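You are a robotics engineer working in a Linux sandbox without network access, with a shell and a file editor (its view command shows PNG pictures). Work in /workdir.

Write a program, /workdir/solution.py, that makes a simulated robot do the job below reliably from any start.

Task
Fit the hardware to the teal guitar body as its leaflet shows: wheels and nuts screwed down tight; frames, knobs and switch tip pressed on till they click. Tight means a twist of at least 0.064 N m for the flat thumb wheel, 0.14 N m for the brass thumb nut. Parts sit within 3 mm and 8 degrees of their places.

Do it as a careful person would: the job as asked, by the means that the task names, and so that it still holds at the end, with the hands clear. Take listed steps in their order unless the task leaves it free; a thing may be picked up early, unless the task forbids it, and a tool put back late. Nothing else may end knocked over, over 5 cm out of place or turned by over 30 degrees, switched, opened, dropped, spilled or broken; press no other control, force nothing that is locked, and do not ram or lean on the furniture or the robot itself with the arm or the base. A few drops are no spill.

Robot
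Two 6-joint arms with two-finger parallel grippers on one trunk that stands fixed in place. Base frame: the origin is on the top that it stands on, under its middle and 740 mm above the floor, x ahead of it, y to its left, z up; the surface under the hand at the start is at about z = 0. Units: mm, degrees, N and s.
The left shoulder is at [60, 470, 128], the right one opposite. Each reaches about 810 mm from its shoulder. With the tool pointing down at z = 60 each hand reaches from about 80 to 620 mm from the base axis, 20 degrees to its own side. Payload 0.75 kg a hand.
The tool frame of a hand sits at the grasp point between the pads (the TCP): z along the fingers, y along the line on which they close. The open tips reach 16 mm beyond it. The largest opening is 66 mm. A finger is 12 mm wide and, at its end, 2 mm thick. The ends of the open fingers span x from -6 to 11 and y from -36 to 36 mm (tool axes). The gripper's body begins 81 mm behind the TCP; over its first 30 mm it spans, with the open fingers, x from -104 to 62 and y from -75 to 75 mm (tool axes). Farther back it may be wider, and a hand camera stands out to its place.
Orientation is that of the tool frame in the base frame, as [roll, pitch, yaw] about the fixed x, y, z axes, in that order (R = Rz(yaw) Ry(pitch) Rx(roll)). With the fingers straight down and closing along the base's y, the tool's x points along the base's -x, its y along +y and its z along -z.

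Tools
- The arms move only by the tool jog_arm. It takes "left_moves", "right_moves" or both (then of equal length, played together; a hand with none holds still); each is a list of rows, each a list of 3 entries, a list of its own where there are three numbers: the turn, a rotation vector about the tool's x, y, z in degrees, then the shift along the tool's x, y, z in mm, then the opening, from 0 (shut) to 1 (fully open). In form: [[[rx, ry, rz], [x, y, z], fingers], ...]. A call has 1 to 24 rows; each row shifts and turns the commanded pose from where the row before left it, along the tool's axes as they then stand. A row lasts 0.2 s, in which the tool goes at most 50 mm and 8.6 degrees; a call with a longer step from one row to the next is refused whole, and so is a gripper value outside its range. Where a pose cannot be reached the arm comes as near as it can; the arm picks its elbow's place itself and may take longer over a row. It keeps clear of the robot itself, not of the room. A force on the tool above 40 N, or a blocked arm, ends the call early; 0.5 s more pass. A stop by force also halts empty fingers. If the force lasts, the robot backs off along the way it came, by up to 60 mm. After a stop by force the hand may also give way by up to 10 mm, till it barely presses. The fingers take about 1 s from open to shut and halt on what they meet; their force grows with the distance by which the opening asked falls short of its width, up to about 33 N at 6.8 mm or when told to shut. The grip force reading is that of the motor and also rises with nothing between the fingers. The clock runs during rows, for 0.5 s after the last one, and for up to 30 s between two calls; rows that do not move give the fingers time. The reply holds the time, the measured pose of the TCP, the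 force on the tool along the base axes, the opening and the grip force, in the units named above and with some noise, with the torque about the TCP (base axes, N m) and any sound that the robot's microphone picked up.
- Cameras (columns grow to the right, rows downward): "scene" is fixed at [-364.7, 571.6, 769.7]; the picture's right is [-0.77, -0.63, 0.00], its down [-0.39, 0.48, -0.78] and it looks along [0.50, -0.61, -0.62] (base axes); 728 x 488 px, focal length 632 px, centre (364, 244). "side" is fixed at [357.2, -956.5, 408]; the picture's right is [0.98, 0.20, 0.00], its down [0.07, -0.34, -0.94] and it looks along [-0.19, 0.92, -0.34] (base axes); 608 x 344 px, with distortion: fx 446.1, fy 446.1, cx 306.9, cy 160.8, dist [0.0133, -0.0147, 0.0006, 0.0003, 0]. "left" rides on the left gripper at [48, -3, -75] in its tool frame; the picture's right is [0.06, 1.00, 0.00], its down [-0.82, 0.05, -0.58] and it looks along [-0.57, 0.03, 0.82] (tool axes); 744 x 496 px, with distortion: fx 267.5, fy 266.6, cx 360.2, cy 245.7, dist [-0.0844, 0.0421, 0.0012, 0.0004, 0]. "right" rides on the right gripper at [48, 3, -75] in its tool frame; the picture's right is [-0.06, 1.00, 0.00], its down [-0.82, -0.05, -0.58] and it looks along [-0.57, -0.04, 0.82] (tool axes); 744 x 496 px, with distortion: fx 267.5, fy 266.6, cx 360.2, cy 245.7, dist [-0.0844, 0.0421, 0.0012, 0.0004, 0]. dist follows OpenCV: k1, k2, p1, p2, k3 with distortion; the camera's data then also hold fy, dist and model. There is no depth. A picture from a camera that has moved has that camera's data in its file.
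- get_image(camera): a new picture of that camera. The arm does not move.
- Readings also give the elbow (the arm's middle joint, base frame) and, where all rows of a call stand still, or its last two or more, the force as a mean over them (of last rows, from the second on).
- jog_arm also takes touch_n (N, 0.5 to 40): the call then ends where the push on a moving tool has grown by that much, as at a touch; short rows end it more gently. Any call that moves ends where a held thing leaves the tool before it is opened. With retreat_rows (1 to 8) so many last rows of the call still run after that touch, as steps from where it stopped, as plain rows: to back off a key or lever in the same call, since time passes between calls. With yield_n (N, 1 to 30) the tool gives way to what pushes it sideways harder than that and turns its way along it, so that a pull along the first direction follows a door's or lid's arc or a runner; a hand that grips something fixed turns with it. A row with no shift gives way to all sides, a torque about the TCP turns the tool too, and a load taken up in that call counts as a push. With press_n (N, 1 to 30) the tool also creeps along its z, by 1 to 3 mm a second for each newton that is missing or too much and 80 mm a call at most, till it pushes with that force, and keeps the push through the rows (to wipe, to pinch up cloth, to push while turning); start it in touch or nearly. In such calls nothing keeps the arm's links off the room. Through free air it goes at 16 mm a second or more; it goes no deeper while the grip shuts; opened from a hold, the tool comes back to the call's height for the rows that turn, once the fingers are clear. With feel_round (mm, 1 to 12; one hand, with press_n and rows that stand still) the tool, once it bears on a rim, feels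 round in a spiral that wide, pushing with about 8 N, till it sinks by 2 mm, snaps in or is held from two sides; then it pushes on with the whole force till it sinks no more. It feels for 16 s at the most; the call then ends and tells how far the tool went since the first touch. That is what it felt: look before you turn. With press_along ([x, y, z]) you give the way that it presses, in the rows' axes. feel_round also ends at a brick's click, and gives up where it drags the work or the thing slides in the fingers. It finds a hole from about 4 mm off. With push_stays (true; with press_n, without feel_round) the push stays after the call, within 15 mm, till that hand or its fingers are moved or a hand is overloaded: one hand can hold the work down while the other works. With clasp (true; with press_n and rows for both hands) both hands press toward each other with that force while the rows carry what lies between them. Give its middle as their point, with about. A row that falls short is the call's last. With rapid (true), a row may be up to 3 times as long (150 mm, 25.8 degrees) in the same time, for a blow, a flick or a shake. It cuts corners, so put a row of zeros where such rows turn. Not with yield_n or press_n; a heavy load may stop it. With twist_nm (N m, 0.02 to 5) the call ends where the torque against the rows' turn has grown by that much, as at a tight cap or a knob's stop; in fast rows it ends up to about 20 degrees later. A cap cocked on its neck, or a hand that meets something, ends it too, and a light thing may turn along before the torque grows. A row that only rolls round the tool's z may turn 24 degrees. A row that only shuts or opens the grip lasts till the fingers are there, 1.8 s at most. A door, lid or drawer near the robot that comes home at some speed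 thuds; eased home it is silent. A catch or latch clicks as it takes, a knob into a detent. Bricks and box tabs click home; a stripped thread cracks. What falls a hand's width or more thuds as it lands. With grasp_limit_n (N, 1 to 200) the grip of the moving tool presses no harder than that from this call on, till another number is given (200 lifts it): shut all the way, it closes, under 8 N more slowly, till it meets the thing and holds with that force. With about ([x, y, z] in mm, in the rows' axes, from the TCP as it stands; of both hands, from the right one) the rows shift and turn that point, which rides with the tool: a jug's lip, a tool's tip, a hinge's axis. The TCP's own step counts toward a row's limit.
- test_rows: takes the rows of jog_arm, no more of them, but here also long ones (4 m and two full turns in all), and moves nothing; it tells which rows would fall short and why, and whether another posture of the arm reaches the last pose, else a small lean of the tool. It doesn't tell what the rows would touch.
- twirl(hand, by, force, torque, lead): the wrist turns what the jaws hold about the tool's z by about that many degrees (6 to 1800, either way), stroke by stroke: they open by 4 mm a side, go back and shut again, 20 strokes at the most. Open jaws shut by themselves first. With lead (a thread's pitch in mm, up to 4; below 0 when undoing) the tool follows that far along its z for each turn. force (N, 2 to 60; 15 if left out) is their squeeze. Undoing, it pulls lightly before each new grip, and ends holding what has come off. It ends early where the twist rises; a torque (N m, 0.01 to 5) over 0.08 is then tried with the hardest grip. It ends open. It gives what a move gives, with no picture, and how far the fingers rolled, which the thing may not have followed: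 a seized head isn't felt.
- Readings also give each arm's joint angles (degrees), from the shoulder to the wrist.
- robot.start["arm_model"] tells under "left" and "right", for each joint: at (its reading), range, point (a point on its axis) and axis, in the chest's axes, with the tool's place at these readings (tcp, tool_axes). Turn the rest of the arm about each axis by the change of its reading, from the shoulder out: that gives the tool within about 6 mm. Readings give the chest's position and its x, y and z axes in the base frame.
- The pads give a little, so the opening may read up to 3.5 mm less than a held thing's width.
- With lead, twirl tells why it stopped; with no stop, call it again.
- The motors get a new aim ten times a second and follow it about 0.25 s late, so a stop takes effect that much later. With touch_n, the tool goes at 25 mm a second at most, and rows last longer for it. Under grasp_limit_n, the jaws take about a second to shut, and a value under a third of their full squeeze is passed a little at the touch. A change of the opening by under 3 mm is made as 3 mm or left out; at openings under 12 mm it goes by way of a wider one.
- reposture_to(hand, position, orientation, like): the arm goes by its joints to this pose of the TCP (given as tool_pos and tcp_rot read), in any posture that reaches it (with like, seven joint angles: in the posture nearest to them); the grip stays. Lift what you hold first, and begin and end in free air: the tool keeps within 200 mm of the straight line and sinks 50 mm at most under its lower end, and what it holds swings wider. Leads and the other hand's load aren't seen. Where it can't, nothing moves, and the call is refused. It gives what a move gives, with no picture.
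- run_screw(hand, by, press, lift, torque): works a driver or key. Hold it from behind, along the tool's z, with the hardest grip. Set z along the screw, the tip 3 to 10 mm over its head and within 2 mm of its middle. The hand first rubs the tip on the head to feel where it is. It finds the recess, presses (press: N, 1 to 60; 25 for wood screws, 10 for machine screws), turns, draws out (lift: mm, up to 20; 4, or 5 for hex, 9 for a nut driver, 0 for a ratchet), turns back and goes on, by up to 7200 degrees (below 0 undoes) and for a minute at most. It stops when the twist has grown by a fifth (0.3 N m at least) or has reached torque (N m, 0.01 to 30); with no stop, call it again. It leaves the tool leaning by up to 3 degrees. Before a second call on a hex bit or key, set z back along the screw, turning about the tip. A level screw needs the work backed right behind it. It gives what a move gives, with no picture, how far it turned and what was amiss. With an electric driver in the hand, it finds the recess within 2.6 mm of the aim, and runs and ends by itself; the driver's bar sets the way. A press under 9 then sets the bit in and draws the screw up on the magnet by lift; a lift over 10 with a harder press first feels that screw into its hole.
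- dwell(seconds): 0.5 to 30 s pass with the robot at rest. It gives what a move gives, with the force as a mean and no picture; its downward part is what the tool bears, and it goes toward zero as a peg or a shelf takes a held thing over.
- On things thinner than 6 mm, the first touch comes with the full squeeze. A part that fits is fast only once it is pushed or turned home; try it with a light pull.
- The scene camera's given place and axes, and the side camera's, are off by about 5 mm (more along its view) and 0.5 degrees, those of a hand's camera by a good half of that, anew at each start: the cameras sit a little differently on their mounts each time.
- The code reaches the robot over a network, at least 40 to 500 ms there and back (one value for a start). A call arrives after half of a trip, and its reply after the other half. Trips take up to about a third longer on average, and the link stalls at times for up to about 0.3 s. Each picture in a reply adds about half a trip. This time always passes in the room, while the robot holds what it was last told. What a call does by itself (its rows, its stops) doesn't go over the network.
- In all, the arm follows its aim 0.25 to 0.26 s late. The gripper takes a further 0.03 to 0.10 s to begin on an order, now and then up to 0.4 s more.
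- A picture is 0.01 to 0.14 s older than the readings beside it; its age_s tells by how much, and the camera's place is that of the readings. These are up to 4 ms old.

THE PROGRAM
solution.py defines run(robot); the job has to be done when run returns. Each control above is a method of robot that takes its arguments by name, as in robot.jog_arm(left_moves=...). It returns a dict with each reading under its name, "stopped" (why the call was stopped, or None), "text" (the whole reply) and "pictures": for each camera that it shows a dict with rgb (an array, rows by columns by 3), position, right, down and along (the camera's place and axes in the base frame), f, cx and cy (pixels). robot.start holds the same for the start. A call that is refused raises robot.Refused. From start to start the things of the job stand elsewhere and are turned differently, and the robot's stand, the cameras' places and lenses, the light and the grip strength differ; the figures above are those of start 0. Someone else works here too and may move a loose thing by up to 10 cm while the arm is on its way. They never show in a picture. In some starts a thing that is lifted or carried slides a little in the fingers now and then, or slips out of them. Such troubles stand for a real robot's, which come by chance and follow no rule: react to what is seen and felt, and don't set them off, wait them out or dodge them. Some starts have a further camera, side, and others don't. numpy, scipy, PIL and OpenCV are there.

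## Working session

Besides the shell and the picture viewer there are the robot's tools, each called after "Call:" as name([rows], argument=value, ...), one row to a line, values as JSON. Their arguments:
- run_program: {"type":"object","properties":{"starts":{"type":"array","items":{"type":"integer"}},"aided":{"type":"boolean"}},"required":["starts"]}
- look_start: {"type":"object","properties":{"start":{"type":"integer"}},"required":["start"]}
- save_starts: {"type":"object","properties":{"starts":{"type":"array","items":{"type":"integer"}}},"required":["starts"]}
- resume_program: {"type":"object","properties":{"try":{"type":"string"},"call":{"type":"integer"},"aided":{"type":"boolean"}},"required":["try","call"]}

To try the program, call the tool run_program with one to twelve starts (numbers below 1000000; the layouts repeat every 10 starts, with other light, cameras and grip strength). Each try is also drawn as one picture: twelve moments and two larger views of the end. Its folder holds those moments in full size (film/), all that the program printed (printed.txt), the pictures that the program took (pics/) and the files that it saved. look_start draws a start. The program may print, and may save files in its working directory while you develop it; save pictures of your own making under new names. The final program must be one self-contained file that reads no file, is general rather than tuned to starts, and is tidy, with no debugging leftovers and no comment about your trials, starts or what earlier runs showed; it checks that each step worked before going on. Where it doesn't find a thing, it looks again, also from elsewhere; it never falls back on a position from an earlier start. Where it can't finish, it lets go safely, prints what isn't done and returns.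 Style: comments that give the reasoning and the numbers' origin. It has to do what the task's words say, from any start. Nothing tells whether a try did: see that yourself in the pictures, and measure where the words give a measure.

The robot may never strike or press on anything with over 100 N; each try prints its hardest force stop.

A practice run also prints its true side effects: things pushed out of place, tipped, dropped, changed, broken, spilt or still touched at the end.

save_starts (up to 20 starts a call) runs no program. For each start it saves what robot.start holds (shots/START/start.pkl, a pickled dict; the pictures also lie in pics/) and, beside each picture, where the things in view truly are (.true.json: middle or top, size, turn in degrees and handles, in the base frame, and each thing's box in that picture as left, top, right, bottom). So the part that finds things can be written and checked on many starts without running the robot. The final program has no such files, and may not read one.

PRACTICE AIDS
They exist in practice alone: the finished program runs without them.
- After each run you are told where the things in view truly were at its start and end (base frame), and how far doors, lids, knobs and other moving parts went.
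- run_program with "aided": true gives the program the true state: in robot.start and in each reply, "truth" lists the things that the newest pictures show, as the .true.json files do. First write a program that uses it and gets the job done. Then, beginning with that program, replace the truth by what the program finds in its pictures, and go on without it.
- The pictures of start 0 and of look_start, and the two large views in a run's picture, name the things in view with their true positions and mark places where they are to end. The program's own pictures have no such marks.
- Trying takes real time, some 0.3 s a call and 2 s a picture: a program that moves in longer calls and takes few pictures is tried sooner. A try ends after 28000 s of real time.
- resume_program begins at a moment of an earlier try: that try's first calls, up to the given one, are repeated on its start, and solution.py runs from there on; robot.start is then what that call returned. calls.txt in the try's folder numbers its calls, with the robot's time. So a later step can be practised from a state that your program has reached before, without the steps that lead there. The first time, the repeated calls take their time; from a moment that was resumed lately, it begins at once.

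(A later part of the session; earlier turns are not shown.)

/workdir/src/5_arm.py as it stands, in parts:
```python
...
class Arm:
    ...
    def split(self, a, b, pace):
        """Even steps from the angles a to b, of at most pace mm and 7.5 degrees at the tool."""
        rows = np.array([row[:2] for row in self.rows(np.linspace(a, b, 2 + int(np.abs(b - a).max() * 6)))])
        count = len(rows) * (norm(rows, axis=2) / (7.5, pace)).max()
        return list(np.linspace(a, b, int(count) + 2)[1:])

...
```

```bash
cd /workdir && sed -n 329,560p runs/032_start140/notes.txt | cut -c1-190 | grep -v "cand\|  body"
```

```text
[701] ===== 9 thumb nut  
[702] plan thumb nut right 0.7 (261.0 -423.9 0.2|-0.1 0.0 0.0) tool (263.9 -423.1 19.4|-0.1 0.0 15.0) fit 
[704] spot (0.01 -1.10 0.20|0.16 -0.06 -0.00) z 0.3 1.05 72 
[707] spot (-0.01 0.14 0.04|0.09 -0.09 0.00) z 0.3 1.04 73 
[713] at grip [ 0.96  0.46 -0.08]
[714] shut 16.8 [ 0.41  0.55 -1.05]
[716]   <  row 4: the held thing left the tool [cmd=meas]
[716] TROUBLE stopped in row 4 (right hand): the held thing left the tool
[720] ===== 9 thumb nut  
[735]    rack (376.2 -363.1 -0.1|0.6 -0.3 86.5) 0.91 3
[735]    rack (351.6 -346.7 0.0|-0.2 -0.1 86.7) 0.49 3
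[735]    rack (366.3 -242.0 0.0|0.0 0.0 159.6) 0.0 0
[735] seek thumb nut ['(264.7 -440.6 0.1|-0.0 0.0 -0.0)'] 
[736] plan thumb nut right 0.7 (264.7 -440.6 0.1|-0.0 0.0 -0.0) tool (267.6 -439.9 19.3|-0.0 0.0 15.0) fit 
[738] spot (0.17 -0.52 0.02|-0.13 0.01 0.00) z 0.1 1.06 72 
[741] spot (0.09 -0.18 -0.07|-0.15 -0.04 -0.00) z 0.0 1.01 74 
[745] at grip [0.06 0.4  0.88]
[746] shut 16.9 [-0.38  0.28  0.3 ]
[749] in hand (0.57 -0.01 1.23|-0.04 0.45 -0.00) 0.94 47 w 16.8
[751] in hand (0.56 -0.01 1.24|0.01 0.28 -0.00) 0.94 94 w 16.8
[753] in hand (0.55 -0.02 1.26|0.02 0.27 -0.00) 0.94 141 w 16.8
[754] hover [-0.11  0.13  3.85]
[755]     lower 7.0 [ 0.14  0.47 -3.23] [0.6 0.5 3.6]
[756]     lower 7.0 [ 0.16  0.23 -8.3 ] [ 0.8  0.6 10.7]
[756] lowered [ 0.3   0.69 -8.3 ] of 2.8 
[756] TROUBLE it did not go onto its place
[758] ===== 9 thumb nut held 
[760] in hand (-0.15 -0.04 0.32|0.01 0.68 -0.00) 0.98 47 w 16.8
[762] in hand (-0.12 -0.04 0.24|0.02 0.70 -0.00) 0.97 94 w 16.8
[764] in hand (-0.07 -0.02 0.13|-0.05 0.76 0.00) 0.99 141 w 16.8
[765] hover [0.49 0.13 2.43]
[766]     lower 7.0 [-0.27  0.36 -3.36] [0.3 0.5 1.7]
[767]     lower 7.0 [ 0.36  0.23 -8.25] [1.4 0.9 7.1]
[767] lowered [ 0.09  0.59 -8.25] of 2.8 
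[767] TROUBLE it did not go onto its place
[769] ===== 9 thumb nut held 
[771] in hand (0.04 -0.00 0.01|0.03 0.39 -0.00) 0.96 47 w 16.8
[773] in hand (-0.02 -0.01 0.08|0.04 0.44 -0.00) 0.96 94 w 16.8
[775] in hand (-0.01 0.00 0.03|-0.01 0.42 0.00) 0.96 141 w 16.8
[779] hover [ 1.11 -1.38  3.69]
[781]     lower 7.0 [ 1.29 -0.79  0.73] [1.95 1.08 9.88]
[783]     lower 7.0 [ 1.87 -0.23  0.31] [ 4.04  3.23 10.84]
[784]   <  press_n=5 feel_round=3 press_along=[0.04 0.   1.  ] the right went: [-1.4, 2.0, -8.7] | row 10: sank [cmd=meas]
[784] felt [ 0.03  1.34 -8.28] [-0.27 -0.81  6.95]
[784] lowered [ 0.03  1.34 -8.28] of 2.8 
[784] TROUBLE it did not go onto its place
[786] ===== 9 thumb nut held 
[787] in hand (0.25 0.02 -0.63|-0.17 1.71 0.01) 0.96 47 w 16.8
[789] in hand (-0.09 -0.03 0.07|-0.04 0.56 0.00) 0.94 47 w 16.8
[793]     lower 7.0 [0.75 0.25 0.93] [ 0.6 -0.3  9.9]
[795]     lower 7.0 [1.29 0.38 0.51] [ 1.71  0.05 10.14]
[795] put down (510.0 -425.9 12.2|176.9 0.2 -89.9) sunk -0.5
[798] TROUBLE the grip does not suit the place
[800] ===== 9 thumb nut  
[801] plan thumb nut right 22.5 (511.3 -425.5 12.2|176.9 0.2 -89.9) tool (502.6 -430.6 16.5|-2.2 37.4 -151.3) regrip (507.1 -425.1 9.5|-90.0 0.0 -30.0)
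[804] spot (-0.27 0.36 -0.38|-0.23 0.02 -0.01) z 0.4 0.93 66 
[807] spot (-0.20 -0.56 -0.51|-0.14 0.06 -0.01) z 0.9 0.91 66 
[811] at grip [-1.1  -0.14  0.11]
[812] shut 17.9 [-1.41 -1.24 -0.75]
[814] in hand (-1.42 -0.13 2.49|0.01 8.54 -0.04) 0.95 43 w 17.9
[817] in hand (0.07 -0.09 0.08|0.05 0.50 0.00) 0.95 42 w 17.8
[821]     lower 7.0 [-1.35  0.01 -0.87] [-3.6  0.3  3.2]
[823]     lower 7.0 [-0.23 -1.38 -3.33] [-1.69 -0.26  6.83]
[825]     lower 7.0 [-0.12 -0.65 -4.54] [-0.81 -0.07  7.07]
[827]     lower 7.0 [ 0.6  -0.14 -6.48] [-1.03  0.27  8.01]
[829]     lower 7.0 [ 0.37 -0.13 -7.05] [-1.92 -0.1   7.92]
[829] put down (510.0 -425.9 14.9|-148.4 -0.2 -89.6) sunk 7.0
[833] plan thumb nut right 17.7 (510.6 -428.2 14.9|-148.4 -0.2 -89.6) tool (522.7 -428.1 18.3|-0.2 28.4 0.3) regrip (444.9 -417.1 9.5|-90.0 0.0 -120.0)
[835] spot (0.14 -1.03 0.20|-0.03 -26.19 -42.74) z 0.4 0.58 76 
[850]    rack (376.8 -363.5 0.0|0.0 0.0 85.9) 0.0 0
[850]    rack (378.3 -335.0 0.0|0.0 0.0 85.9) 0.0 0
[850]    rack (461.6 -274.8 -0.1|-0.1 0.1 87.8) 0.23 2
[850]    rack (457.5 -331.0 -0.0|-0.0 0.0 88.2) 0.21 2
[850] seek thumb nut ['(511.5 -428.0 0.1|-0.0 0.0 0.0)'] 
[851] plan thumb nut right 0.5 (511.5 -428.0 0.1|-0.0 0.0 0.0) tool (514.1 -426.5 19.3|-0.0 0.0 30.0) fit 
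[853] spot (0.65 -0.84 0.45|-0.15 -0.00 0.00) z 0.5 1.07 73 
[856] spot (-0.52 -0.06 0.08|-0.11 0.04 0.00) z 0.6 1.08 74 
[860] at grip [1.12 0.11 0.4 ]
[861] shut 17.8 [ 0.48  0.12 -0.59]
[864] in hand (0.26 -0.06 -0.18|-0.03 0.29 -0.01) 0.96 49 w 17.8
[866] in hand (0.31 -0.05 -0.28|-0.02 0.45 -0.01) 0.94 98 w 17.8
[868] in hand (0.32 -0.04 -0.30|-0.01 0.44 -0.00) 0.95 147 w 17.8
[869] hover [-0.74  0.31  2.43]
[870]     lower 7.0 [-1.02  0.3  -5.26] [0.1 0.5 1.9]
[872]     lower 7.0 [ 0.41  0.   -8.39] [ 4.9   4.55 10.6 ]
[872] lowered [-0.62  0.31 -8.39] of 2.8 
[872] TROUBLE it did not go onto its place
[874] ===== 9 thumb nut held 
[876] in hand (-0.01 0.01 0.15|0.00 1.35 0.00) 0.98 49 w 17.8
[878] in hand (0.04 0.01 0.00|0.01 1.22 0.00) 0.96 98 w 17.8
[880] in hand (0.06 0.02 -0.07|0.02 1.22 0.00) 0.96 147 w 17.8
[881] hover [-0.42 -0.09  2.84]
[882]     lower 7.0 [-0.68 -0.16 -4.94] [-0.5  0.3  2.6]
[883]     lower 7.0 [ 0.2   0.41 -8.72] [ 0.3 -0.6 10.1]
[883] lowered [-0.48  0.25 -8.72] of 2.8 
[883] TROUBLE it did not go onto its place
[885] ===== 9 thumb nut held 
[887] in hand (0.01 -0.02 0.13|-0.04 1.28 -0.00) 1.0 49 w 17.7
[889] in hand (0.02 -0.01 0.07|0.02 1.00 -0.00) 0.99 98 w 17.7
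[891] in hand (0.01 -0.00 0.05|0.03 0.91 -0.00) 0.98 147 w 17.7
[894] hover [ 0.54 -0.14  1.84]
[895]     lower 7.0 [ 0.48  0.09 -5.14] [-0.4  1.7  2.2]
[898]     lower 7.0 [-0.75 -0.45 -8.31] [3.51 3.06 9.71]
[898] lowered [-0.26 -0.36 -8.31] of 2.8 
[898] TROUBLE it did not go onto its place
[900] ===== 9 thumb nut held 
[901] in hand (0.02 -0.01 -0.14|0.00 0.51 -0.00) 0.98 49 w 17.7
[903] in hand (0.07 -0.01 -0.22|-0.14 0.14 0.01) 0.9 49 w 17.7
[907]     lower 7.0 [-0.05 -1.04  1.  ] [ 1.9 -1.1  5.7]
[909]     lower 7.0 [ 0.89 -0.65  0.45] [ 2.39 -0.01  7.39]
[909] put down (510.0 -425.9 12.2|176.9 -0.0 -90.0) sunk -0.4
[912] TROUBLE the grip does not suit the place
[914] ===== 9 thumb nut  
[915] plan thumb nut right 22.4 (510.9 -426.5 12.2|176.9 -0.0 -90.0) tool (502.1 -431.6 16.5|-1.9 37.3 -151.2) regrip (507.1 -425.1 9.5|-90.0 0.0 -30.0)
[918] spot (1.32 -0.56 -0.11|-0.19 0.08 -0.01) z 0.2 0.94 66 
[921] spot (-0.27 -0.25 -0.42|-0.17 0.02 -0.01) z 0.6 0.91 66 
[928] at grip [0.47 0.02 0.46]
[929] shut 17.9 [ 0.41 -0.35  0.2 ]
[931] in hand (-0.33 -0.11 0.76|-0.04 8.54 -0.03) 0.93 43 w 17.9
[934] in hand (-0.17 -0.09 0.60|-0.01 0.07 -0.01) 0.95 38 w 17.9
[938]     lower 7.0 [-1.29 -0.75 -0.19] [-2.7  0.4  5.8]
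[940]     lower 7.0 [ 2.94  0.3  -2.16] [-2.08  0.03  7.82]
[942]     lower 7.0 [ 2.13  0.53 -6.5 ] [-2.64  0.14  7.93]
[944]     lower 7.0 [ 0.44 -0.02 -6.77] [-1.43  0.01  9.79]
[944] put down (510.0 -425.9 14.9|-148.3 -0.2 -89.6) sunk 6.8
[948] plan thumb nut right 18.8 (515.5 -425.0 14.9|-148.3 -0.2 -89.6) tool (521.0 -427.1 22.9|-8.4 -23.9 170.9) regrip (512.9 -414.9 9.5|90.0 0.0 -30.0)
[951] spot (0.54 1.62 1.57|-2.38 -9.01 15.14) z -0.5 0.44 68 
[967]    rack (377.2 -363.5 0.0|0.0 0.0 85.9) 0.0 0
[967]    rack (378.7 -335.0 0.0|0.0 0.0 85.9) 0.0 0
[967]    rack (461.2 -278.2 0.1|-0.1 0.1 88.0) 0.22 2
[967]    rack (405.1 -354.0 0.1|0.1 0.1 85.2) 0.37 1
[967] seek thumb nut ['(516.3 -424.7 0.1|-0.0 0.0 0.0)'] 
[968] plan thumb nut right 0.5 (516.3 -424.7 0.1|-0.0 0.0 0.0) tool (518.9 -423.2 19.3|-0.0 0.0 30.0) fit 
[970] spot (0.48 -0.73 0.35|-0.18 0.04 0.00) z 0.4 1.04 73 
[973] spot (0.10 0.02 0.54|-0.08 0.02 0.00) z 0.9 1.05 74 
[977] at grip [-0.14  0.78 -0.15]
[978] shut 17.7 [-0.89  0.66 -0.33]
[981] in hand (0.32 -0.02 0.09|0.00 0.45 0.00) 0.98 47 w 17.7
[983] in hand (0.34 -0.02 0.07|0.04 0.56 0.00) 0.98 94 w 16.9
[985] in hand (0.37 -0.01 0.04|0.04 0.51 0.00) 0.97 141 w 16.9
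[987] hover [0.38 0.28 3.91]
[988]     lower 7.0 [-0.97  0.31 -3.41] [ 0.1 -0.8  1.8]
[990]     lower 7.0 [ 0.09  0.13 -5.92] [2.83 3.01 8.91]
[992]     lower 7.0 [ 0.03 -0.05 -5.95] [2.06 2.02 9.4 ]
[992] lowered [-0.85  0.4  -5.95] of 2.8 
[994] pull 4 [-0.05  0.36  1.11] [ 0.73  0.15 -3.3 ]
[995] pull 7 [0.79 1.22 4.4 ] [ 0.81  0.35 -4.26]
[995] TROUBLE it has not caught its thread
[997] ===== 9 thumb nut held 
[1000] in hand (0.01 -0.04 1.27|0.08 0.09 -0.00) 1.0 47 w 16.9
[1002] in hand (0.09 -0.03 1.05|0.06 -0.06 -0.00) 0.96 94 w 16.9
[1004] in hand (0.13 -0.03 0.96|0.07 -0.09 -0.00) 0.96 141 w 16.9
[1005] hover [ 0.35 -0.01  2.9 ]
[1006]     lower 7.0 [-0.19 -0.14 -6.  ] [1.1 1.2 2. ]
[1008]     lower 7.0 [-0.08 -0.02 -8.14] [1.84 1.92 7.71]
[1008] lowered [-0.27 -0.16 -8.14] of 2.8 
[1008] TROUBLE it did not go onto its place
[1010] ===== 9 thumb nut held 
[1012] in hand (-0.04 0.01 0.12|0.07 1.22 -0.00) 1.0 47 w 16.9
[1014] in hand (0.01 -0.01 0.01|0.08 0.96 -0.00) 0.99 94 w 16.9
[1016] in hand (0.05 0.01 -0.08|0.09 0.90 -0.00) 0.98 141 w 16.9
[1017] hover [ 0.23 -0.45  3.15]
[1018]     lower 7.0 [-0.31 -0.32 -3.98] [1.1 0.4 2.6]
[1019]     lower 7.0 [ 0.66  0.63 -8.26] [ 0.5 -0.2  9.7]
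[1019] lowered [ 0.35  0.31 -8.26] of 2.8 
[1019] TROUBLE it did not go onto its place
[1021] ===== 9 thumb nut held 
[1022] in hand (0.05 0.01 -0.12|0.02 0.50 0.00) 0.96 46 w 16.9
[1024] in hand (-0.08 0.01 0.11|-0.02 0.15 0.00) 0.94 47 w 16.9
[1028]     lower 7.0 [ 2.68 -0.3   0.84] [-1.   0.5  4.9]
[1030]     lower 7.0 [ 3.   -0.29  0.74] [2.04 0.3  9.8 ]
[1030] put down (510.0 -425.9 12.0|178.4 -0.2 -90.2) sunk -0.7
[1033] TROUBLE the grip does not suit the place
[1035] ===== 9 thumb nut  
[1036] plan thumb nut right 22.8 (513.0 -426.1 12.0|178.4 -0.2 -90.2) tool (504.2 -431.2 16.0|-0.8 38.5 -150.7) regrip (507.1 -425.1 9.5|-90.0 0.0 -30.0)
[1039] spot (-0.96 1.73 -0.59|-0.17 0.05 -0.00) z 0.6 0.94 66 
[1042] spot (-0.19 -0.24 -0.45|-0.09 0.06 -0.00) z 1.0 0.94 65 
[1046] at grip [-0.06  0.62  0.77]
[1047] shut 17.9 [-0.69  0.45 -0.38]
[1049] in hand (-1.26 -0.07 1.98|-0.01 7.00 -0.01) 0.98 43 w 17.9
[1052] in hand (0.18 -0.11 -0.07|0.04 0.58 0.01) 0.86 43 w 17.9
[1056]     lower 7.0 [-0.12 -0.57  3.91] [1.9 0.7 2.2]
[1058]     lower 7.0 [ 1.98  1.57 -0.02] [-7.6 -3.2  7.4]
[1060]     lower 7.0 [ 1.56  2.05 -1.29] [ 8.49  5.57 14.54]
[1062]     lower 7.0 [ 1.55  2.12 -1.28] [-0.74  4.47 16.43]
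[1062] put down (512.9 -185.1 9.5|-90.0 -0.0 30.0) sunk 1.3
[1067] plan thumb nut right 3.3 (514.5 -182.9 9.5|-90.0 -0.0 30.0) tool (506.5 -178.1 23.7|0.0 10.0 -177.0) shove (514.5 -222.9 9.5|-90.0 -0.0 30.0)
[1069] spot (1.33 -0.74 -2.04|0.04 -2.02 0.00) z 0.8 0.91 38 
[1072] spot (2.56 -0.85 -0.15|0.06 3.58 -0.00) z 1.6 0.67 38 
[1088]    rack (381.3 -329.4 0.0|0.0 0.0 83.9) 0.0 0
[1088]    rack (382.8 -312.9 0.0|0.0 0.0 83.9) 0.0 0
[1088]    rack (511.5 -69.6 -0.0|0.1 -0.1 100.3) 0.23 2
[1088]    rack (402.8 -374.4 0.0|-0.1 -0.0 86.7) 0.49 1
[1088] seek thumb nut ['(509.4 -173.5 9.6|90.0 -0.0 32.4)'] 
[1090] plan thumb nut right 5.0 (509.4 -173.5 9.6|90.0 -0.0 32.4) tool (511.3 -177.9 22.1|0.0 -20.0 -22.6) shove (489.4 -233.5 9.6|90.0 -0.0 32.4)
[1092] spot (-0.87 0.32 -0.11|-0.36 -1.28 -0.01) z 0.4 1.0 70 
[1095] spot (-0.58 0.65 -0.62|-0.20 0.07 -0.00) z 1.1 0.76 72 
[1100] at grip [-0.09 -0.75 -0.37]
```

```bash
cd /workdir && sed -n 560,648p runs/032_start140/notes.txt | cut -c1-190 | grep -v "cand\|  body\|rack"; sed -n 285,328p runs/032_start140/notes.txt | cut -c1-190 | grep -v "cand\|  body\|rack"; grep -n "THUMB_NUT" src/3_models.py
```

```text
[1100] at grip [-0.09 -0.75 -0.37]
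[1101] shut 20.2 [ 0.46 -0.81 -0.56]
[1102] shoved [0.74 3.77 1.75] [2.3 3.7 6.8] 20.2
[1120] seek thumb nut [] 
[1135] seek thumb nut ['(501.8 -237.2 9.6|90.0 -0.0 -146.1)'] 
[1136] plan thumb nut right 14.5 (501.8 -237.2 9.6|90.0 -0.0 -146.1) tool (496.2 -228.9 21.8|0.0 -0.0 123.9) regrip (444.1 -420.0 9.5|-90.0 -0.0 -90.0)
[1138] spot (0.31 -0.27 -1.65|0.17 1.64 -0.00) z 0.4 0.75 67 
[1154] seek thumb nut ['(502.2 -237.1 9.6|90.0 -0.0 -146.8)'] 
[1155] plan thumb nut right 14.5 (502.2 -237.1 9.6|90.0 -0.0 -146.8) tool (500.0 -233.8 21.8|-0.0 0.0 -56.8) regrip (512.9 -414.9 9.5|90.0 0.0 -30.0)
[1157] spot (0.50 0.72 0.27|0.10 -0.76 0.00) z 0.8 1.01 67 
[1160] spot (-0.36 0.87 0.47|0.23 0.36 -0.00) z 1.6 0.96 68 
[1165] at grip [ 0.28  0.14 -0.13]
[1166] shut 16.6 [-0.04 -0.3  -0.71]
[1168] in hand (0.25 0.04 0.02|0.00 -0.24 0.08) 0.9 42 w 16.6
[1170] in hand (-0.19 0.00 0.50|0.00 0.14 0.10) 1.0 43 w 16.6
[1174]     lower 7.0 [-0.06  0.46  0.77] [ 0.2 -0.1  6.5]
[1176]     lower 7.0 [0.26 0.52 0.53] [ 3.42 -0.62 11.16]
[1176] put down (512.9 -414.9 9.5|90.0 0.0 -30.0) sunk -0.5
[1180] plan thumb nut right 11.5 (513.2 -414.4 9.5|90.0 0.0 -30.0) tool (506.0 -426.9 20.8|0.0 -50.0 60.0) regrip (510.0 -420.0 0.0|0.0 0.0 -30.0)
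[1182] spot (-0.63 -0.04 0.39|0.11 -0.92 -0.01) z -0.0 0.94 76 
[1185] spot (-0.04 -0.30 -0.17|0.07 0.71 -0.00) z -0.3 0.98 75 
[1190] at grip [0.7  0.11 1.32]
[1191] shut 16.8 [-0.71  0.6   0.73]
[1193] in hand (0.06 0.01 0.19|-0.04 0.09 -0.03) 0.92 48 w 16.8
[1195] in hand (0.32 -0.03 2.28|0.00 17.49 -0.02) 1.0 37 w 16.8
[1199]     lower 7.0 [2.47 0.45 5.83] [ 1.8 -0.2  2.3]
[1201]     lower 7.0 [2.62 0.71 2.56] [-2.3  -1.98 11.26]
[1203]     lower 7.0 [2.89 0.97 2.49] [-1.86 -2.52 12.39]
[1203] put down (510.0 -420.0 0.0|0.0 0.0 -30.0) sunk -2.5
[1207] plan thumb nut right 0.5 (512.9 -419.0 0.0|0.0 0.0 -30.0) tool (515.5 -417.5 19.2|0.0 -0.0 30.0) fit 
[1209] spot (-1.57 2.52 0.74|0.06 0.01 0.00) z 0.7 1.06 72 
[1212] spot (-0.14 -0.22 0.52|0.13 0.01 0.00) z 1.2 1.07 74 
[1217] at grip [ 0.62 -0.11 -0.65]
[1218] shut 17.9 [ 0.42 -0.21 -0.85]
[1221] in hand (0.37 -0.04 0.14|-0.05 0.36 -0.00) 0.96 48 w 17.9
[1223] in hand (0.39 -0.04 0.11|-0.05 0.24 -0.00) 0.96 96 w 17.9
[1225] in hand (0.41 -0.03 0.09|-0.04 0.17 -0.00) 0.96 144 w 17.9
[1226] hover [-0.47  0.68  2.86]
[1227]     lower 7.0 [-0.02  0.25 -2.06] [1.  2.2 7.5]
[1229]     lower 7.0 [ 0.    0.   -2.06] [2.83 2.57 9.45]
[1229] lowered [-0.02  0.25 -2.06] of 2.8 
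[1231] pull 4 [-0.19 -0.13  0.3 ] [ -1.95  -1.92 -12.67]
[1236] regrip [-0.33 -1.38  2.26] 
[1240]   again [ 0.39 -0.17 -0.53]
[1242] stroke left 1683 tw 0.13 w 17.9 [3.  2.8 7.3] 
[1246] regrip [-0.72 -1.57  1.7 ] 
[1248] stroke left 1363 tw 0.08 w 17.9 [ 4.7  4.3 -0.3] 
[1252] regrip [-0.84 -1.85  5.68] 
[1256]   again [0.41 0.13 0.94]
[1258] stroke left 1044 tw 0.11 w 17.9 [4.6 4.2 6.2] 
[1262] regrip [-1.13 -2.42  4.94] 
[1266]   again [ 0.6  -0.65 -0.03]
[1268] stroke left 725 tw 0.09 w 17.9 [2.3 2.1 4. ] 
[1272] regrip [ 1.85 -1.72  1.71] 
[1274] stroke left 407 tw 0.10 w 17.7 [ 4.8  3.9 -0.5] 
[1278] regrip [ 2.12 -1.21 -1.98] 
[1282]   again [ 0.13 -0.08 -1.07]
[1284] stroke left 89 tw 0.12 w 17.0 [2.9 2.5 8.2] 
[1288] regrip [ 0.93 -2.17  1.83] 
[1290] stroke left 30 tw 0.05 w 16.8 [-0.7 -2.4 -0.8] 
[1306] tight -17 [0.16 0.14 0.11 0.22 0.15 0.19 0.21 0.23 0.3  0.3  0.34 0.33] 17.0 x 2.3 
[1309] ===== 10 switch ring  
[1310] plan switch ring left 0.1 (429.4 231.7 14.2|-0.0 -0.0 -0.0) tool (429.4 228.7 30.6|0.0 -0.0 -90.0) fit 
[580] ===== 8 thumb nut  
[582] plan thumb nut right 0.5 (327.0 -427.0 6.1|-0.1 0.0 0.0) tool (329.9 -426.2 25.3|-0.1 0.0 15.0) fit 
[584] spot (1.86 -2.24 0.24|0.14 -0.07 -0.00) z 6.3 1.02 72 
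[587] spot (-0.10 -0.13 0.25|0.11 -0.05 -0.00) z 6.6 1.04 73 
[591] at grip [ 0.21 -0.4   0.35]
[592] shut 17.6 [-1.09 -0.77 -0.68]
[595] in hand (0.28 -0.01 0.26|-0.06 0.49 0.00) 0.91 47 w 17.4
[597] in hand (0.21 -0.02 0.44|-0.10 0.44 0.00) 0.91 94 w 17.4
[599] in hand (0.19 -0.03 0.48|-0.11 0.48 0.00) 0.93 141 w 17.4
[602] hover [ 0.1  -0.02  3.05]
[603]     lower 6.7 [-0.16  0.39 -3.04] [0.4 1.7 9.9]
[605]     lower 6.7 [ 0.04  0.23 -3.72] [ 1.92  2.86 10.63]
[605] lowered [-0.12  0.62 -3.72] of 2.8 
[607] pull 4 [-0.02 -0.    0.29] [ -0.64   0.12 -12.73]
[612] regrip [ 1.75 -0.81 -2.41] 
[616]   again [-0.48 -0.05  0.62]
[618] stroke left 1677 tw 0.12 w 16.9 [1.3 1.7 3.5] 
[622] regrip [-0.21 -1.84  1.24] 
[624] stroke left 1358 tw 0.06 w 16.9 [ 4.9  4.8 -0.2] 
[628] regrip [ 0.85 -2.01  0.07] 
[630] stroke left 1040 tw 0.13 w 16.6 [ 4.2  5.7 -0.4] 
[634] regrip [ 2.07 -1.76 -2.78] 
[638]   again [-0.22 -0.51 -0.07]
[640] stroke left 722 tw 0.11 w 16.9 [0.  1.2 8.3] 
[644] regrip [ 2.02 -1.35  1.  ] 
[648]   again [ 0.21 -1.02 -0.35]
[650] stroke left 404 tw 0.11 w 16.8 [2.2 3.4 5.6] 
[654] regrip [-0.78 -0.76  2.48] 
[659]   again [0.73 0.41 0.17]
[661] stroke left 86 tw 0.06 w 16.8 [1.9 1.4 5.7] 
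[665] regrip [ 2.18 -1.49 -2.27] 
[669]   again [-0.15  0.2   0.46]
[671] stroke left 30 tw 0.09 w 16.9 [-1.4 -3.   0.3] 
[698] tight -50 [0.12 0.11 0.16 0.13 0.13 0.16 0.19 0.19 0.21 0.25 0.3  0.37] 16.9 x 2.8 
120:THUMB_NUT = Kind("thumb nut", NUT, 19, 19, 11.7, 7, ROUND, YELLOW, 0.9, 0)
124:         SWITCH_RING, BLACK_KNOB, GOLD_KNOB, THUMB_WHEEL, THUMB_NUT, SWITCH_TIP]
151:    *[Step(THUMB_NUT, at, 0, TAIL_STUD.top, 21.6, 15.6, "screw") for at in TAIL_STUDS],
```

```bash
cd /workdir && cat src/3_models.py | sed -n 1,156p; cat tmp/show.py
```

```text
# ---------------------------------------------------------------- the guitar
# All sizes were measured from hand-camera pictures.  The body's frame has its origin on the
# top face in the middle of the bridge cavity, y toward the neck and x toward the switch side.

BODY_HEIGHT = 42.0
MAT_MIDDLE, MAT_REACH = (0, 25), (175, 220)   # the dark mat under it, and half its size
OUTLINE = [
    (-34.6, 185.3), (-36.2, 184.3), (-39, 177.2), (-43, 163.8), (-47, 156.2), (-54.8, 160.3),
    (-58.9, 168.2), (-63.6, 177.8), (-72.9, 189.7), (-100.9, 187.7), (-112.8, 175.1),
    (-117.9, 159.4), (-120.8, 138.4), (-117.4, 107.8), (-109.3, 86.2), (-105.9, 63),
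    (-114.9, 36.9), (-129.1, 18.5), (-143.9, -7.4), (-152.2, -38.1), (-153.2, -61.2),
    (-152.1, -83.5), (-146.9, -116.1), (-131, -141.1), (-109.9, -157.2), (-83, -170.8),
    (-57.2, -169.1), (-42.7, -162.2), (-9.6, -146), (17.6, -144), (37.9, -150.5),
    (70.4, -164.4), (88.9, -170), (108.3, -165.6), (123.6, -151.7), (134.6, -139.8),
    (148.2, -112.5), (149.8, -88.4), (148.4, -63.8), (146.6, -34.9), (129.4, 16.6),
    (118.6, 32.6), (101.8, 60.8), (101.3, 89), (111.3, 110.2), (121, 130.7), (125.9, 161.9),
    (119.9, 192.9), (109.8, 214.8), (100.1, 222.8), (81.6, 224), (69.7, 214.5), (64.7, 201.1),
    (62.2, 191.3), (56.2, 177.1), (53, 174.6), (44.2, 178.4), (36.8, 185.8), (34.6, 187.9)]
NECK_POCKET = [(27.3, 186), (27.3, 127.8), (-27.3, 127.8), (-27.3, 186)]
NECK_CAVITY, BRIDGE_CAVITY = (0, 86), (0, 0)
CAVITY_DEPTH = 17.7
BRIDGE_POSTS = [(-37, -46), (37, -46)]
TAIL_STUDS = [(-41, -94), (41, -94)]
POTS = [(-90, 10), (-110, -36), (-107, -85), (-83, -130)]   # from the neck to the tail
GUARD_PINS = [(-68, 70), (-74, 134)]
SWITCH = (90, 156)

Post = namedtuple("Post", "base_radius shoulder radius top")
BRIDGE_POST = Post(6.0, 4.5, 2.45, 23.2)
TAIL_STUD = Post(7.5, 3.6, 2.9, 24.4)
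POT = Post(6.6, 2.5, 2.95, 12.2)
GUARD_PIN = Post(7.0, 7.5, 3.0, 13.3)
SWITCH_LEVER = Post(6.0, 7.5, 2.15, 18.6)


def body_outline(step):
    knots = np.r_[0, np.cumsum(norm(np.diff(OUTLINE, axis=0), axis=1))]
    curve, t = CubicSpline(knots, OUTLINE), np.arange(4, knots[-1] - 4, step)
    directions = curve(t, 1) / norm(curve(t, 1), axis=1)[:, None]
    return np.c_[curve(t), 0 * t], np.c_[directions, 0 * t]


def body_shape():
    marks = [body_outline(3.5), along_edges(NECK_POCKET, 0.0, 3.0, closed=False)]
    marks += [along_edges(rectangle(72, 40, at), 0.0, 3.0) for at in (NECK_CAVITY, BRIDGE_CAVITY)]
    solids = []
    for post, places in ((BRIDGE_POST, BRIDGE_POSTS), (TAIL_STUD, TAIL_STUDS), (POT, POTS),
                         (GUARD_PIN, GUARD_PINS), (SWITCH_LEVER, [SWITCH])):
        for at in places:
            # A base's wall mirrors the lacquer, so only its top rim makes a sure edge.
            if post is POT:
                a = np.arange(6) * np.pi / 3
                corners = at + post.base_radius * np.c_[np.cos(a), np.sin(a)]
                solids.append(Prism(corners, 0, post.shoulder, edges="top"))
            else:
                solids.append(Cylinder(post.base_radius, 0, post.shoulder, at, edges="top"))
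            solids.append(Cylinder(post.radius, post.shoulder, post.top - 0.6, at, edges="sides"))
    return Shape(solids, marks)


BODY = body_shape()


# ---------------------------------------------------------------- the parts
# A part's frame has its origin in the middle of its underside, z up and y along its length.

def washer_shape(radius, height, hole, edges="top foot sides"):
    return Shape([Cylinder(radius, 0, height, edges=edges)],
                 [along_circle(hole, height)], [along_circle(hole, 0)])


def plate_shape(corners, height, hole, holes, edges="top foot sides", marks=()):
    return Shape([Prism(corners, 0, height, edges)],
                 [along_circle(hole, height, at) for at in holes] + list(marks),
                 [along_circle(hole, 0, at) for at in holes])


def frame_shape():
    outer, inner, height = (47.2, 90), (39.6, 71.6), 9
    bars = [Prism(rectangle(3.8, 90, (side * 21.7, 0)), 0, height, "") for side in (-1, 1)]
    bars += [Prism(rectangle(47.2, 9.2, (0, side * 40.4)), 0, height, "") for side in (-1, 1)]
    return Shape(bars, [along_edges(rectangle(*size), z)
                        for size in (outer, inner) for z in (0, height)])


POLES = Shape([Prism(rectangle(37.5, 69.6), 0, 34, "")],
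              [along_circle(2.35, 34, (x, y)) for x in (-9, 9) for y in np.linspace(-25.4, 25.4, 6)])
PICKUP = Shape([Prism(rectangle(37.5, 69.6), 0, 34)], POLES.marks)
FRAME = frame_shape()
WHEEL = washer_shape(9.5, 6, 2.85)
NUT = washer_shape(9.5, 11.7, 3.2)
RING = washer_shape(17.4, 3, 6.45, "top")
BRIDGE = plate_shape(rectangle(13.7, 89.7), 11, 3.2, [(0, -37), (0, 37)])
TAILPIECE = plate_shape(rectangle(18.7, 103.7), 12, 3.7, [(0, -41), (0, 41)])
GUARD = plate_shape([(18.1, -50), (18.1, 50), (-10.9, 50), (-22.9, 35.7), (-13.1, -38), (-1.2, -50)],
                    3, 3.7, [(5.1, -30), (-0.9, 34)], "top")
KNOB = Shape([Cylinder(12.6, 0, 13), Cylinder(11, 13, 15.7, edges="top")], [], [along_circle(3.3, 0)])
TIP = Shape([Cylinder(6.3, 0, 16.5, edges="foot sides"),
             Cone(6.3, 16.5, 21, edges="top sides", top_radius=3.55)], [], [along_circle(2.3, 0)])

# width lies between the jaws and grip is the pads' height over the underside.  spins counts the
# turns about z that leave a part the same; a round one is tried in 24.  colour is what tint()
# gives for it, clarity is the share of its edges that a close picture shows as a rule, and perch
# is its height over the board of its rack.
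Kind = namedtuple("Kind", "name shape width length height grip spins colour clarity perch")
ROUND = 24
SILVER, BLACK, YELLOW = (0.4, 0.45), (-0.7, 0.45), (0.1, -0.6)
PICKGUARD = Kind("pickguard", GUARD, 36, 100, 3, 2, 1, SILVER, 0.95, 8)
BLACK_TAILPIECE = Kind("tailpiece", TAILPIECE, 18.7, 103.7, 12, 7.5, 2, BLACK, 0.85, 0)
SILVER_PICKUP = Kind("silver pickup", PICKUP, 37.5, 69.6, 34, 27, 2, SILVER, 0.7, 0)
BLACK_PICKUP = Kind("black pickup", PICKUP, 37.5, 69.6, 34, 27, 2, BLACK, 0.85, 0)
CREAM_FRAME = Kind("pickup frame", FRAME, 47.2, 90, 9, 8.5, 2, (-0.15, 0.05), 0.8, 0)
SILVER_BRIDGE = Kind("bridge", BRIDGE, 13.7, 89.7, 14, 7.5, 2, SILVER, 0.85, 0)
SWITCH_RING = Kind("switch ring", RING, 34.8, 34.8, 3, 3, ROUND, BLACK, 0.75, 8)
BLACK_KNOB = Kind("black knob", KNOB, 25.2, 25.2, 15.7, 7.5, ROUND, BLACK, 0.72, 0)
GOLD_KNOB = Kind("gold knob", KNOB, 25.2, 25.2, 15.7, 7.5, ROUND, YELLOW, 0.72, 0)
THUMB_WHEEL = Kind("thumb wheel", WHEEL, 19, 19, 6, 4.5, ROUND, SILVER, 0.85, 6)
THUMB_NUT = Kind("thumb nut", NUT, 19, 19, 11.7, 7, ROUND, YELLOW, 0.9, 0)
SWITCH_TIP = Kind("switch tip", TIP, 12.6, 12.6, 21, 11, ROUND, (0.4, 0.25), 0.82, 0)
# Large things are sought first, as a small shape can match a piece of one.
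KINDS = [PICKGUARD, BLACK_TAILPIECE, SILVER_PICKUP, BLACK_PICKUP, CREAM_FRAME, SILVER_BRIDGE,
         SWITCH_RING, BLACK_KNOB, GOLD_KNOB, THUMB_WHEEL, THUMB_NUT, SWITCH_TIP]

# A rack shows by its board.  That looks the same when turned round, so pegs are put at both ends.
BOARD = 6
WHEEL_RACK = Shape([Prism(rectangle(168, 105), 0, BOARD, "top")]
                   + [Cylinder(2.5, BOARD, 18, (x, y), "") for x in (-59, 0, 59) for y in (-27.5, 27.5)]
                   + [Cylinder(2.5, BOARD, 18, (x, 0), "") for x in (-57, 57)])
RING_RACK = Shape([Prism(rectangle(190, 52), 0, BOARD, "top"), Prism(rectangle(158, 16), BOARD, 13, "")])

# The leaflet's card has its origin in the middle of its foot and x up its face.
CARD_WIDTH, CARD_LENGTH, CARD_SLOPE = 420, 304, 60 * DEG
CARD = Shape([Prism(rectangle(CARD_LENGTH, CARD_WIDTH, (CARD_LENGTH / 2, 0)), -1, 0, "top")])


# ---------------------------------------------------------------- the leaflet's steps
# Heights are of a part's underside over the body's top: entry where it first meets its post or
# cavity, rest where it stops without being pressed or turned, seat where it ends.

Step = namedtuple("Step", "kind at yaw entry rest seat finish")
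ACROSS = np.pi / 2
STEPS = [
    Step(SILVER_PICKUP, NECK_CAVITY, ACROSS, 0, -CAVITY_DEPTH, -CAVITY_DEPTH, None),
    Step(BLACK_PICKUP, BRIDGE_CAVITY, ACROSS, 0, -CAVITY_DEPTH, -CAVITY_DEPTH, None),
    *[Step(CREAM_FRAME, at, ACROSS, 16.3, 1, 0, "press") for at in (NECK_CAVITY, BRIDGE_CAVITY)],
    *[Step(THUMB_WHEEL, at, 0, BRIDGE_POST.top, 7.5, 4.5, "screw") for at in BRIDGE_POSTS],
    Step(BLACK_TAILPIECE, (0, -94), ACROSS, TAIL_STUD.top, 3.6, 3.6, None),
    Step(SILVER_BRIDGE, (0, -46), ACROSS, BRIDGE_POST.top, 10.3, 10.3, None),
    *[Step(THUMB_NUT, at, 0, TAIL_STUD.top, 21.6, 15.6, "screw") for at in TAIL_STUDS],
    Step(SWITCH_RING, SWITCH, 0, SWITCH_LEVER.shoulder, 0, 0, None),
    Step(PICKGUARD, (-73.1, 100), 0, GUARD_PIN.top, 7.5, 7.5, None),
    Step(SWITCH_TIP, SWITCH, 0, SWITCH_LEVER.top, 8.3, 7.5, "press"),
    *[Step(BLACK_KNOB, at, 0, POT.top, 3.3, 2.5, "press") for at in POTS[2:]],
    *[Step(GOLD_KNOB, at, 0, POT.top, 3.3, 2.5, "press") for at in POTS[:2]]]
import sys,glob,cv2,numpy as np
run=glob.glob(f'/workdir/runs/{sys.argv[1]}*')[0]
rs=[[int(x) for x in (a.split('-')*2)[:2]] for a in sys.argv[2:]] or [(0,9999)]
fs=[f for f in sorted(glob.glob(run+'/c_*.*')) if any(lo<=int(f.split('c_')[-1][:4])<=hi for lo,hi in rs)][:30]
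ims=[cv2.imread(f) for f in fs];cols=3 if len(ims)<=6 else 4 if len(ims)<=12 else 5
h=max(i.shape[0] for i in ims);w=max(i.shape[1] for i in ims);M=np.zeros(((len(ims)+cols-1)//cols*h,cols*w,3),np.uint8)
for k,i in enumerate(ims): M[k//cols*h:k//cols*h+i.shape[0],k%cols*w:k%cols*w+i.shape[1]]=i
cv2.imwrite('/workdir/tmp/a.png',M)
```

```bash
cd /workdir && python3 - <<'P'
import glob,re
n=0
for d in sorted(glob.glob('runs/0*')):
    r=int(d[5:8])
    if r<20 or r in(30,31): continue
    try: L=open(d+'/notes.txt').read().split('\n')
    except: continue
    n+=1
    step=None;last=None
    for i,l in enumerate(L):
        if '=====' in l: step=l.split('=====')[1].strip()
        if '] shut' in l: last=int(l[1:l.index(']')])
        if 'TROUBLE' in l and ('left the tool' in l or 'not between' in l):
            k=int(l[1:l.index(']')])
            print(d[5:],step,'call',k,'after shut +%d'%(k-last if last else -1),l.split('TROUBLE')[1][:60])
print(n)
P
```

```text
020_start4 8 thumb nut 0 call 583 after shut +1  stopped in row 5 (right hand): the held thing left the tool
021_start1 6 tailpiece call 450 after shut +1  stopped in row 5 (right hand): the held thing left the tool
021_start1 14 black knob call 1222 after shut +210  it is not between the fingers
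021_start1 14 black knob call 1250 after shut +238  it is not between the fingers
021_start1 14 black knob call 1278 after shut +266  it is not between the fingers
021_start1 14 black knob call 1308 after shut +296  it is not between the fingers
021_start1 14 black knob call 1336 after shut +324  it is not between the fingers
021_start1 14 black knob call 1384 after shut +372  it is not between the fingers
021_start1 14 black knob call 1412 after shut +400  it is not between the fingers
021_start1 14 black knob call 1440 after shut +428  it is not between the fingers
022_start22 12 switch tip call 827 after shut +36  it is not between the fingers
022_start22 12 switch tip call 850 after shut +59  it is not between the fingers
022_start22 12 switch tip call 898 after shut +107  it is not between the fingers
022_start22 12 switch tip call 974 after shut +27  it is not between the fingers
022_start22 12 switch tip held call 1077 after shut +61  it is not between the fingers
023_start30 1 black pickup call 179 after shut +2  stopped in row 4 (left hand): the held thing left the tool
023_start37 12 switch tip call 884 after shut +18  stopped in row 5 (right hand): the held thing left the tool
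023_start41 9 thumb nut call 737 after shut +25  it is not between the fingers
023_start41 9 thumb nut  placed call 748 after shut +36  it is not between the fingers
023_start41 9 thumb nut  placed call 759 after shut +47  it is not between the fingers
023_start41 9 thumb nut  placed call 771 after shut +59  it is not between the fingers
023_start41 9 thumb nut  placed call 782 after shut +70  it is not between the fingers
023_start41 9 thumb nut  placed call 793 after shut +81  it is not between the fingers
023_start41 9 thumb nut  placed call 795 after shut +83  stopped in row 2 (right hand): the held thing left the tool
023_start41 9 thumb nut  placed call 806 after shut +94  it is not between the fingers
023_start41 9 thumb nut  placed call 817 after shut +105  it is not between the fingers
023_start41 9 thumb nut  placed call 828 after shut +116  it is not between the fingers
023_start41 9 thumb nut  placed call 839 after shut +127  it is not between the fingers
023_start41 9 thumb nut  placed call 850 after shut +138  it is not between the fingers
023_start41 9 thumb nut  placed call 861 after shut +149  it is not between the fingers
023_start41 9 thumb nut  placed call 872 after shut +160  it is not between the fingers
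024_start32 8 thumb nut call 628 after shut +129  stopped in row 2 (right hand): the held thing left the tool
024_start32 12 switch tip call 889 after shut +19  stopped in row 5 (right hand): the held thing left the tool
024_start55 8 thumb nut call 565 after shut +19  stopped in row 5 (right hand): the held thing left the tool
024_start58 12 switch tip held call 896 after shut +59  stopped in row 4 (right hand): the held thing left the tool
024_start59 8 thumb nut call 517 after shut +18  stopped in row 5 (right hand): the held thing left the tool
024_start59 12 switch tip call 865 after shut +16  stopped in row 6 (right hand): the held thing left the tool
024_start60 12 switch tip call 860 after shut +20  stopped in row 6 (right hand): the held thing left the tool
025_start73 9 thumb nut call 604 after shut +1  stopped in row 5 (right hand): the held thing left the tool
026_start75 12 switch tip call 1281 after shut +341  it is not between the fingers
026_start75 12 switch tip call 1463 after shut +523  it is not between the fingers
026_start75 12 switch tip call 1494 after shut +554  it is not between the fingers
026_start75 12 switch tip call 1524 after shut +584  it is not between the fingers
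026_start80 12 switch tip call 1043 after shut +97  it is not between the fingers
026_start82 12 switch tip call 898 after shut +61  it is not between the fingers
026_start82 12 switch tip call 927 after shut +90  it is not between the fingers
026_start82 12 switch tip call 1023 after shut +186  it is not between the fingers
026_start82 12 switch tip call 1052 after shut +215  it is not between the fingers
026_start89 0 silver pickup call 172 after shut +2  stopped in row 6 (left hand): the held thing left the tool
027_start89 7 bridge call 506 after shut +1  stopped in row 5 (right hand): the held thing left the tool
028_start100 0 silver pickup call 144 after shut +1  stopped in row 5 (left hand): the held thing left the tool
028_start101 7 bridge call 509 after shut +2  stopped in row 4 (right hand): the held thing left the tool
028_start103 12 switch tip call 845 after shut +55  it is not between the fingers
029_start112 1 black pickup call 180 after shut +2  stopped in row 5 (left hand): the held thing left the tool
032_start140 9 thumb nut call 716 after shut +2  stopped in row 4 (right hand): the held thing left the tool
032_start142 1 black pickup call 179 after shut +1  stopped in row 5 (left hand): the held thing left the tool
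032_start142 1 black pickup call 211 after shut +2  stopped in row 9 (left hand): the held thing left the tool
79
```

```bash
cd /workdir && sed -n 41,130p runs/032_start142/notes.txt | cut -c1-190 | grep -v "cand\|  body\|rack" | head -70
```

```text
[131] ===== 0 silver pickup  
[132] plan silver pickup left 0.2 (119.9 266.3 -0.9|0.1 -0.2 83.4) tool (124.0 265.7 38.0|0.2 5.1 -6.6) fit 
[135] spot (-0.08 1.47 -1.05|0.83 -0.07 0.07) z -2.4 1.22 290 
[138] spot (-0.28 0.73 -0.16|0.82 0.09 -0.01) z -3.1 1.13 291 
[143] at grip [ 0.23 -0.54 -0.31]
[144] shut 37.2 [ 0.  -0.1 -0.5]
[147] in hand (0.86 0.07 -1.81|-0.28 1.68 -0.22) 0.75 272 w 37.2
[149] in hand (0.22 -0.03 -0.25|0.02 0.56 -0.04) 0.85 544 w 37.2
[151] in hand (0.22 -0.02 -0.25|-0.02 0.56 -0.07) 0.84 816 w 37.2
[155] hover [-1.39  1.32  0.08]
[156]     lower 7.0 [ 0.92 -0.38 -4.15] [-1.   0.2  1.9]
[157]     lower 7.0 [-0.19 -0.12 -8.56] [-1.7  1.6  2.6]
[158]     lower 7.0 [ -0.02   0.01 -12.46] [-1.8  2.1  2.8]
[159]     lower 7.0 [  0.11  -0.01 -16.46] [-1.3  0.8  3.7]
[161]     lower 7.0 [  0.32   0.06 -17.97] [ 2.24 -3.26  8.19]
[163]     lower 7.0 [ -0.03   0.09 -17.99] [-0.88  0.48  6.76]
[163] lowered [  1.11  -0.35 -17.99] of 17.7 
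[167] inspect (0.39 -0.49 -0.89|0.93 -0.67 0.10) 1.21 290 
[167] ===== 1 black pickup  
[168] plan black pickup left 2.1 (390.5 263.8 -0.4|0.1 -0.0 2.3) tool (390.7 256.7 37.0|0.0 20.1 -87.7) fit 
[170] spot (-0.59 0.16 0.55|-0.58 0.02 0.15) z -0.3 1.15 272 
[173] spot (-0.00 -0.54 -0.23|-0.33 -0.04 -0.09) z -0.7 1.14 272 
[177] at grip [-0.18 -0.53  0.28]
[178] shut 37.2 [-0.3  -0.43 -0.22]
[179]   <  row 5: the held thing left the tool [cmd=meas]
[179] TROUBLE stopped in row 5 (left hand): the held thing left the tool
[183] ===== 1 black pickup  
[198] seek black pickup ['(389.9 264.7 -0.4|0.1 0.3 3.8)'] 
[199] plan black pickup left 2.1 (389.9 264.7 -0.4|0.1 0.3 3.8) tool (390.5 257.7 37.0|-0.3 20.1 -86.3) fit 
[201] spot (-0.05 -0.10 0.61|-0.55 0.06 0.00) z -0.3 1.18 272 
[204] spot (-0.10 0.20 -0.12|-0.26 -0.04 0.06) z -0.6 1.15 272 
[208] at grip [-0.34 -0.86 -0.43]
[209] shut 37.2 [-0.43 -0.66 -0.83]
[211]   <  row 9: the held thing left the tool [cmd=meas]
[211] TROUBLE stopped in row 9 (left hand): the held thing left the tool
[215] ===== 1 black pickup  
[230] seek black pickup [] 
[245] seek black pickup [] 
[342]    gone pickup frame (276.8 236.1 -0.2|-0.1 -0.1 113.3) 0.1
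[342] seek black pickup [] 
[422] seek black pickup [] 
[422] TROUBLE it is nowhere to be seen
[424] ===== 1 black pickup  
[519] seek black pickup [] 
[599] seek black pickup [] 
[599] TROUBLE it is nowhere to be seen
[601] ===== 1 black pickup  
[696] seek black pickup [] 
[776] seek black pickup [] 
[776] TROUBLE it is nowhere to be seen
[777] real 593 cpu 131
```

```bash
cd /workdir && cat tmp/ld.py; cat tmp/t52.py; ls runs/032_start142 | head -30; ls runs/032_start142/pics | wc -l
```

```text
import pickle,glob,sys,time,os
os.chdir('/workdir')
for f in sorted(glob.glob('src/[0-9]*.py')): exec(compile(open(f).read(),f,'exec'))
exec(open('dev/harness.py').read())
class FakeRobot:
    def __init__(s,n=0): s.start=pickle.load(open(f'shots/{n}/start.pkl','rb'))
def log(run): return pickle.load(open(glob.glob(f'runs/{run}*/log.pkl')[0],'rb'))
def kept(run): return pickle.load(open(glob.glob(f'runs/{run}*/kept.pkl')[0],'rb'))
def picof(k):
    p=Picture(k['data'],k['camera']);f=k['free'];p.free=(255*(f if f.ndim==2 else np.unpackbits(f).reshape(p.free.shape))).astype(np.uint8);p.tool=k['tool'];p.q=k['q'];return p
def mont(ims, cols, name='tmp/a.png'):
    h=max(i.shape[0] for i in ims); ww=max(i.shape[1] for i in ims)
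    M=np.zeros(((len(ims)+cols-1)//cols*h,cols*ww,3),np.uint8)
    for k,i in enumerate(ims): M[k//cols*h:k//cols*h+i.shape[0],k%cols*ww:k%cols*ww+i.shape[1]]=i
    cv2.imwrite(name,M)
FakeRobot.dwell=lambda s,**k:s.start
FakeRobot.get_image=lambda s,**k:s.start
SCANS=['017_start0']+[f'018_start{n}' for n in (11,2,13,4,15,6,17,8,19)]
def scanset(run):
    """pictures re-located with the final calibration, body, truth"""
    import json
    B,cal=pickle.load(open(glob.glob(f'runs/{run}*/cal.pkl')[0],'rb')); arms={}
    n=int(run.split('start')[1])
    for side,off,m in cal: a=arms[side]=Arm(FakeRobot(n%20),side,[]); a.offsets=off; a.mount=m
    P=[];T={}
    for k in kept(run):
        for t in k['truth'] or []: T[(t['name'],tuple(t['centre']))]=t
        if k['tag']=='scene': continue
        p=picof(k); p.side=k['side']; p.tag=k['tag']; arms[p.side].locate(p); P.append(p)
    return P,B,list(T.values()),arms
exec(open('tmp/ld.py').read())
def seekset(run,n):
    B,cal=pickle.load(open(f'runs/{run}/cal.pkl','rb')); arms={}
    for side,off,m in cal: a=arms[side]=Arm(FakeRobot(2),side,[]); a.offsets=off; a.mount=m
    K=[k for k in pickle.load(open(f'runs/{run}/kept.pkl','rb')) if k['tag']=='seek' and k['n']==n]
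    return [picof(k) for k in K],B,arms
CASES=[('030_start130',1805,BLACK_KNOB,(145,-141),8),('030_start133',1027,THUMB_NUT,(314,-411),18),('030_start133',1643,BLACK_KNOB,(508,-333),-147),
('030_start133',1945,GOLD_KNOB,(83,-159),-80),('030_start135',1604,BLACK_KNOB,(209,-261),-148),('030_start136',1634,BLACK_KNOB,(328,-283),-140)]
if __name__=='__main__':
  ims=[]
  for run,n,kind,at,yaw in CASES:
    P,B,arms=seekset(run,n); best=None
    for y in range(0,360,15):
      for dx,dy in grid((10,10),(10,10)):
        T=standing(at[0]+dx,at[1]+dy,0,y*DEG)@lying(kind); r=appraise(P,kind.shape,T)
        if best is None or r[1]>best[1]: best=r
    T,s,fits=best; print(run,kind.name,fmt(T),round(s/kind.clarity,2),[round(f.support,2) for _,f in fits],colour_gap(kind,fits))
    m=Mosaic(P); c=m.matches(kind.shape,lying(kind),2*np.pi,lambda at: np.ones(len(at),bool),40)
    print('   ',[(i,fmt(x)) for i,x in enumerate(c) if norm(middle(kind,x)-middle(kind,T))<15])
    for p,f in fits: ims.append(cv2.resize(overlay(p,[(kind.shape,f.pose)],'',3),(280,280)))
    ims+=[ims[0]*0]*(4-len(fits))
  mont(ims[:24],6)
c_0135.jpg
c_0138.jpg
c_0147.jpg
c_0151.jpg
c_0167.jpg
c_0170.jpg
c_0173.jpg
c_0201.jpg
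c_0204.jpg
cal.pkl
calls.txt
film
film.png
kept.pkl
log.pkl
notes.txt
pics
printed.txt
solution.py
490
```

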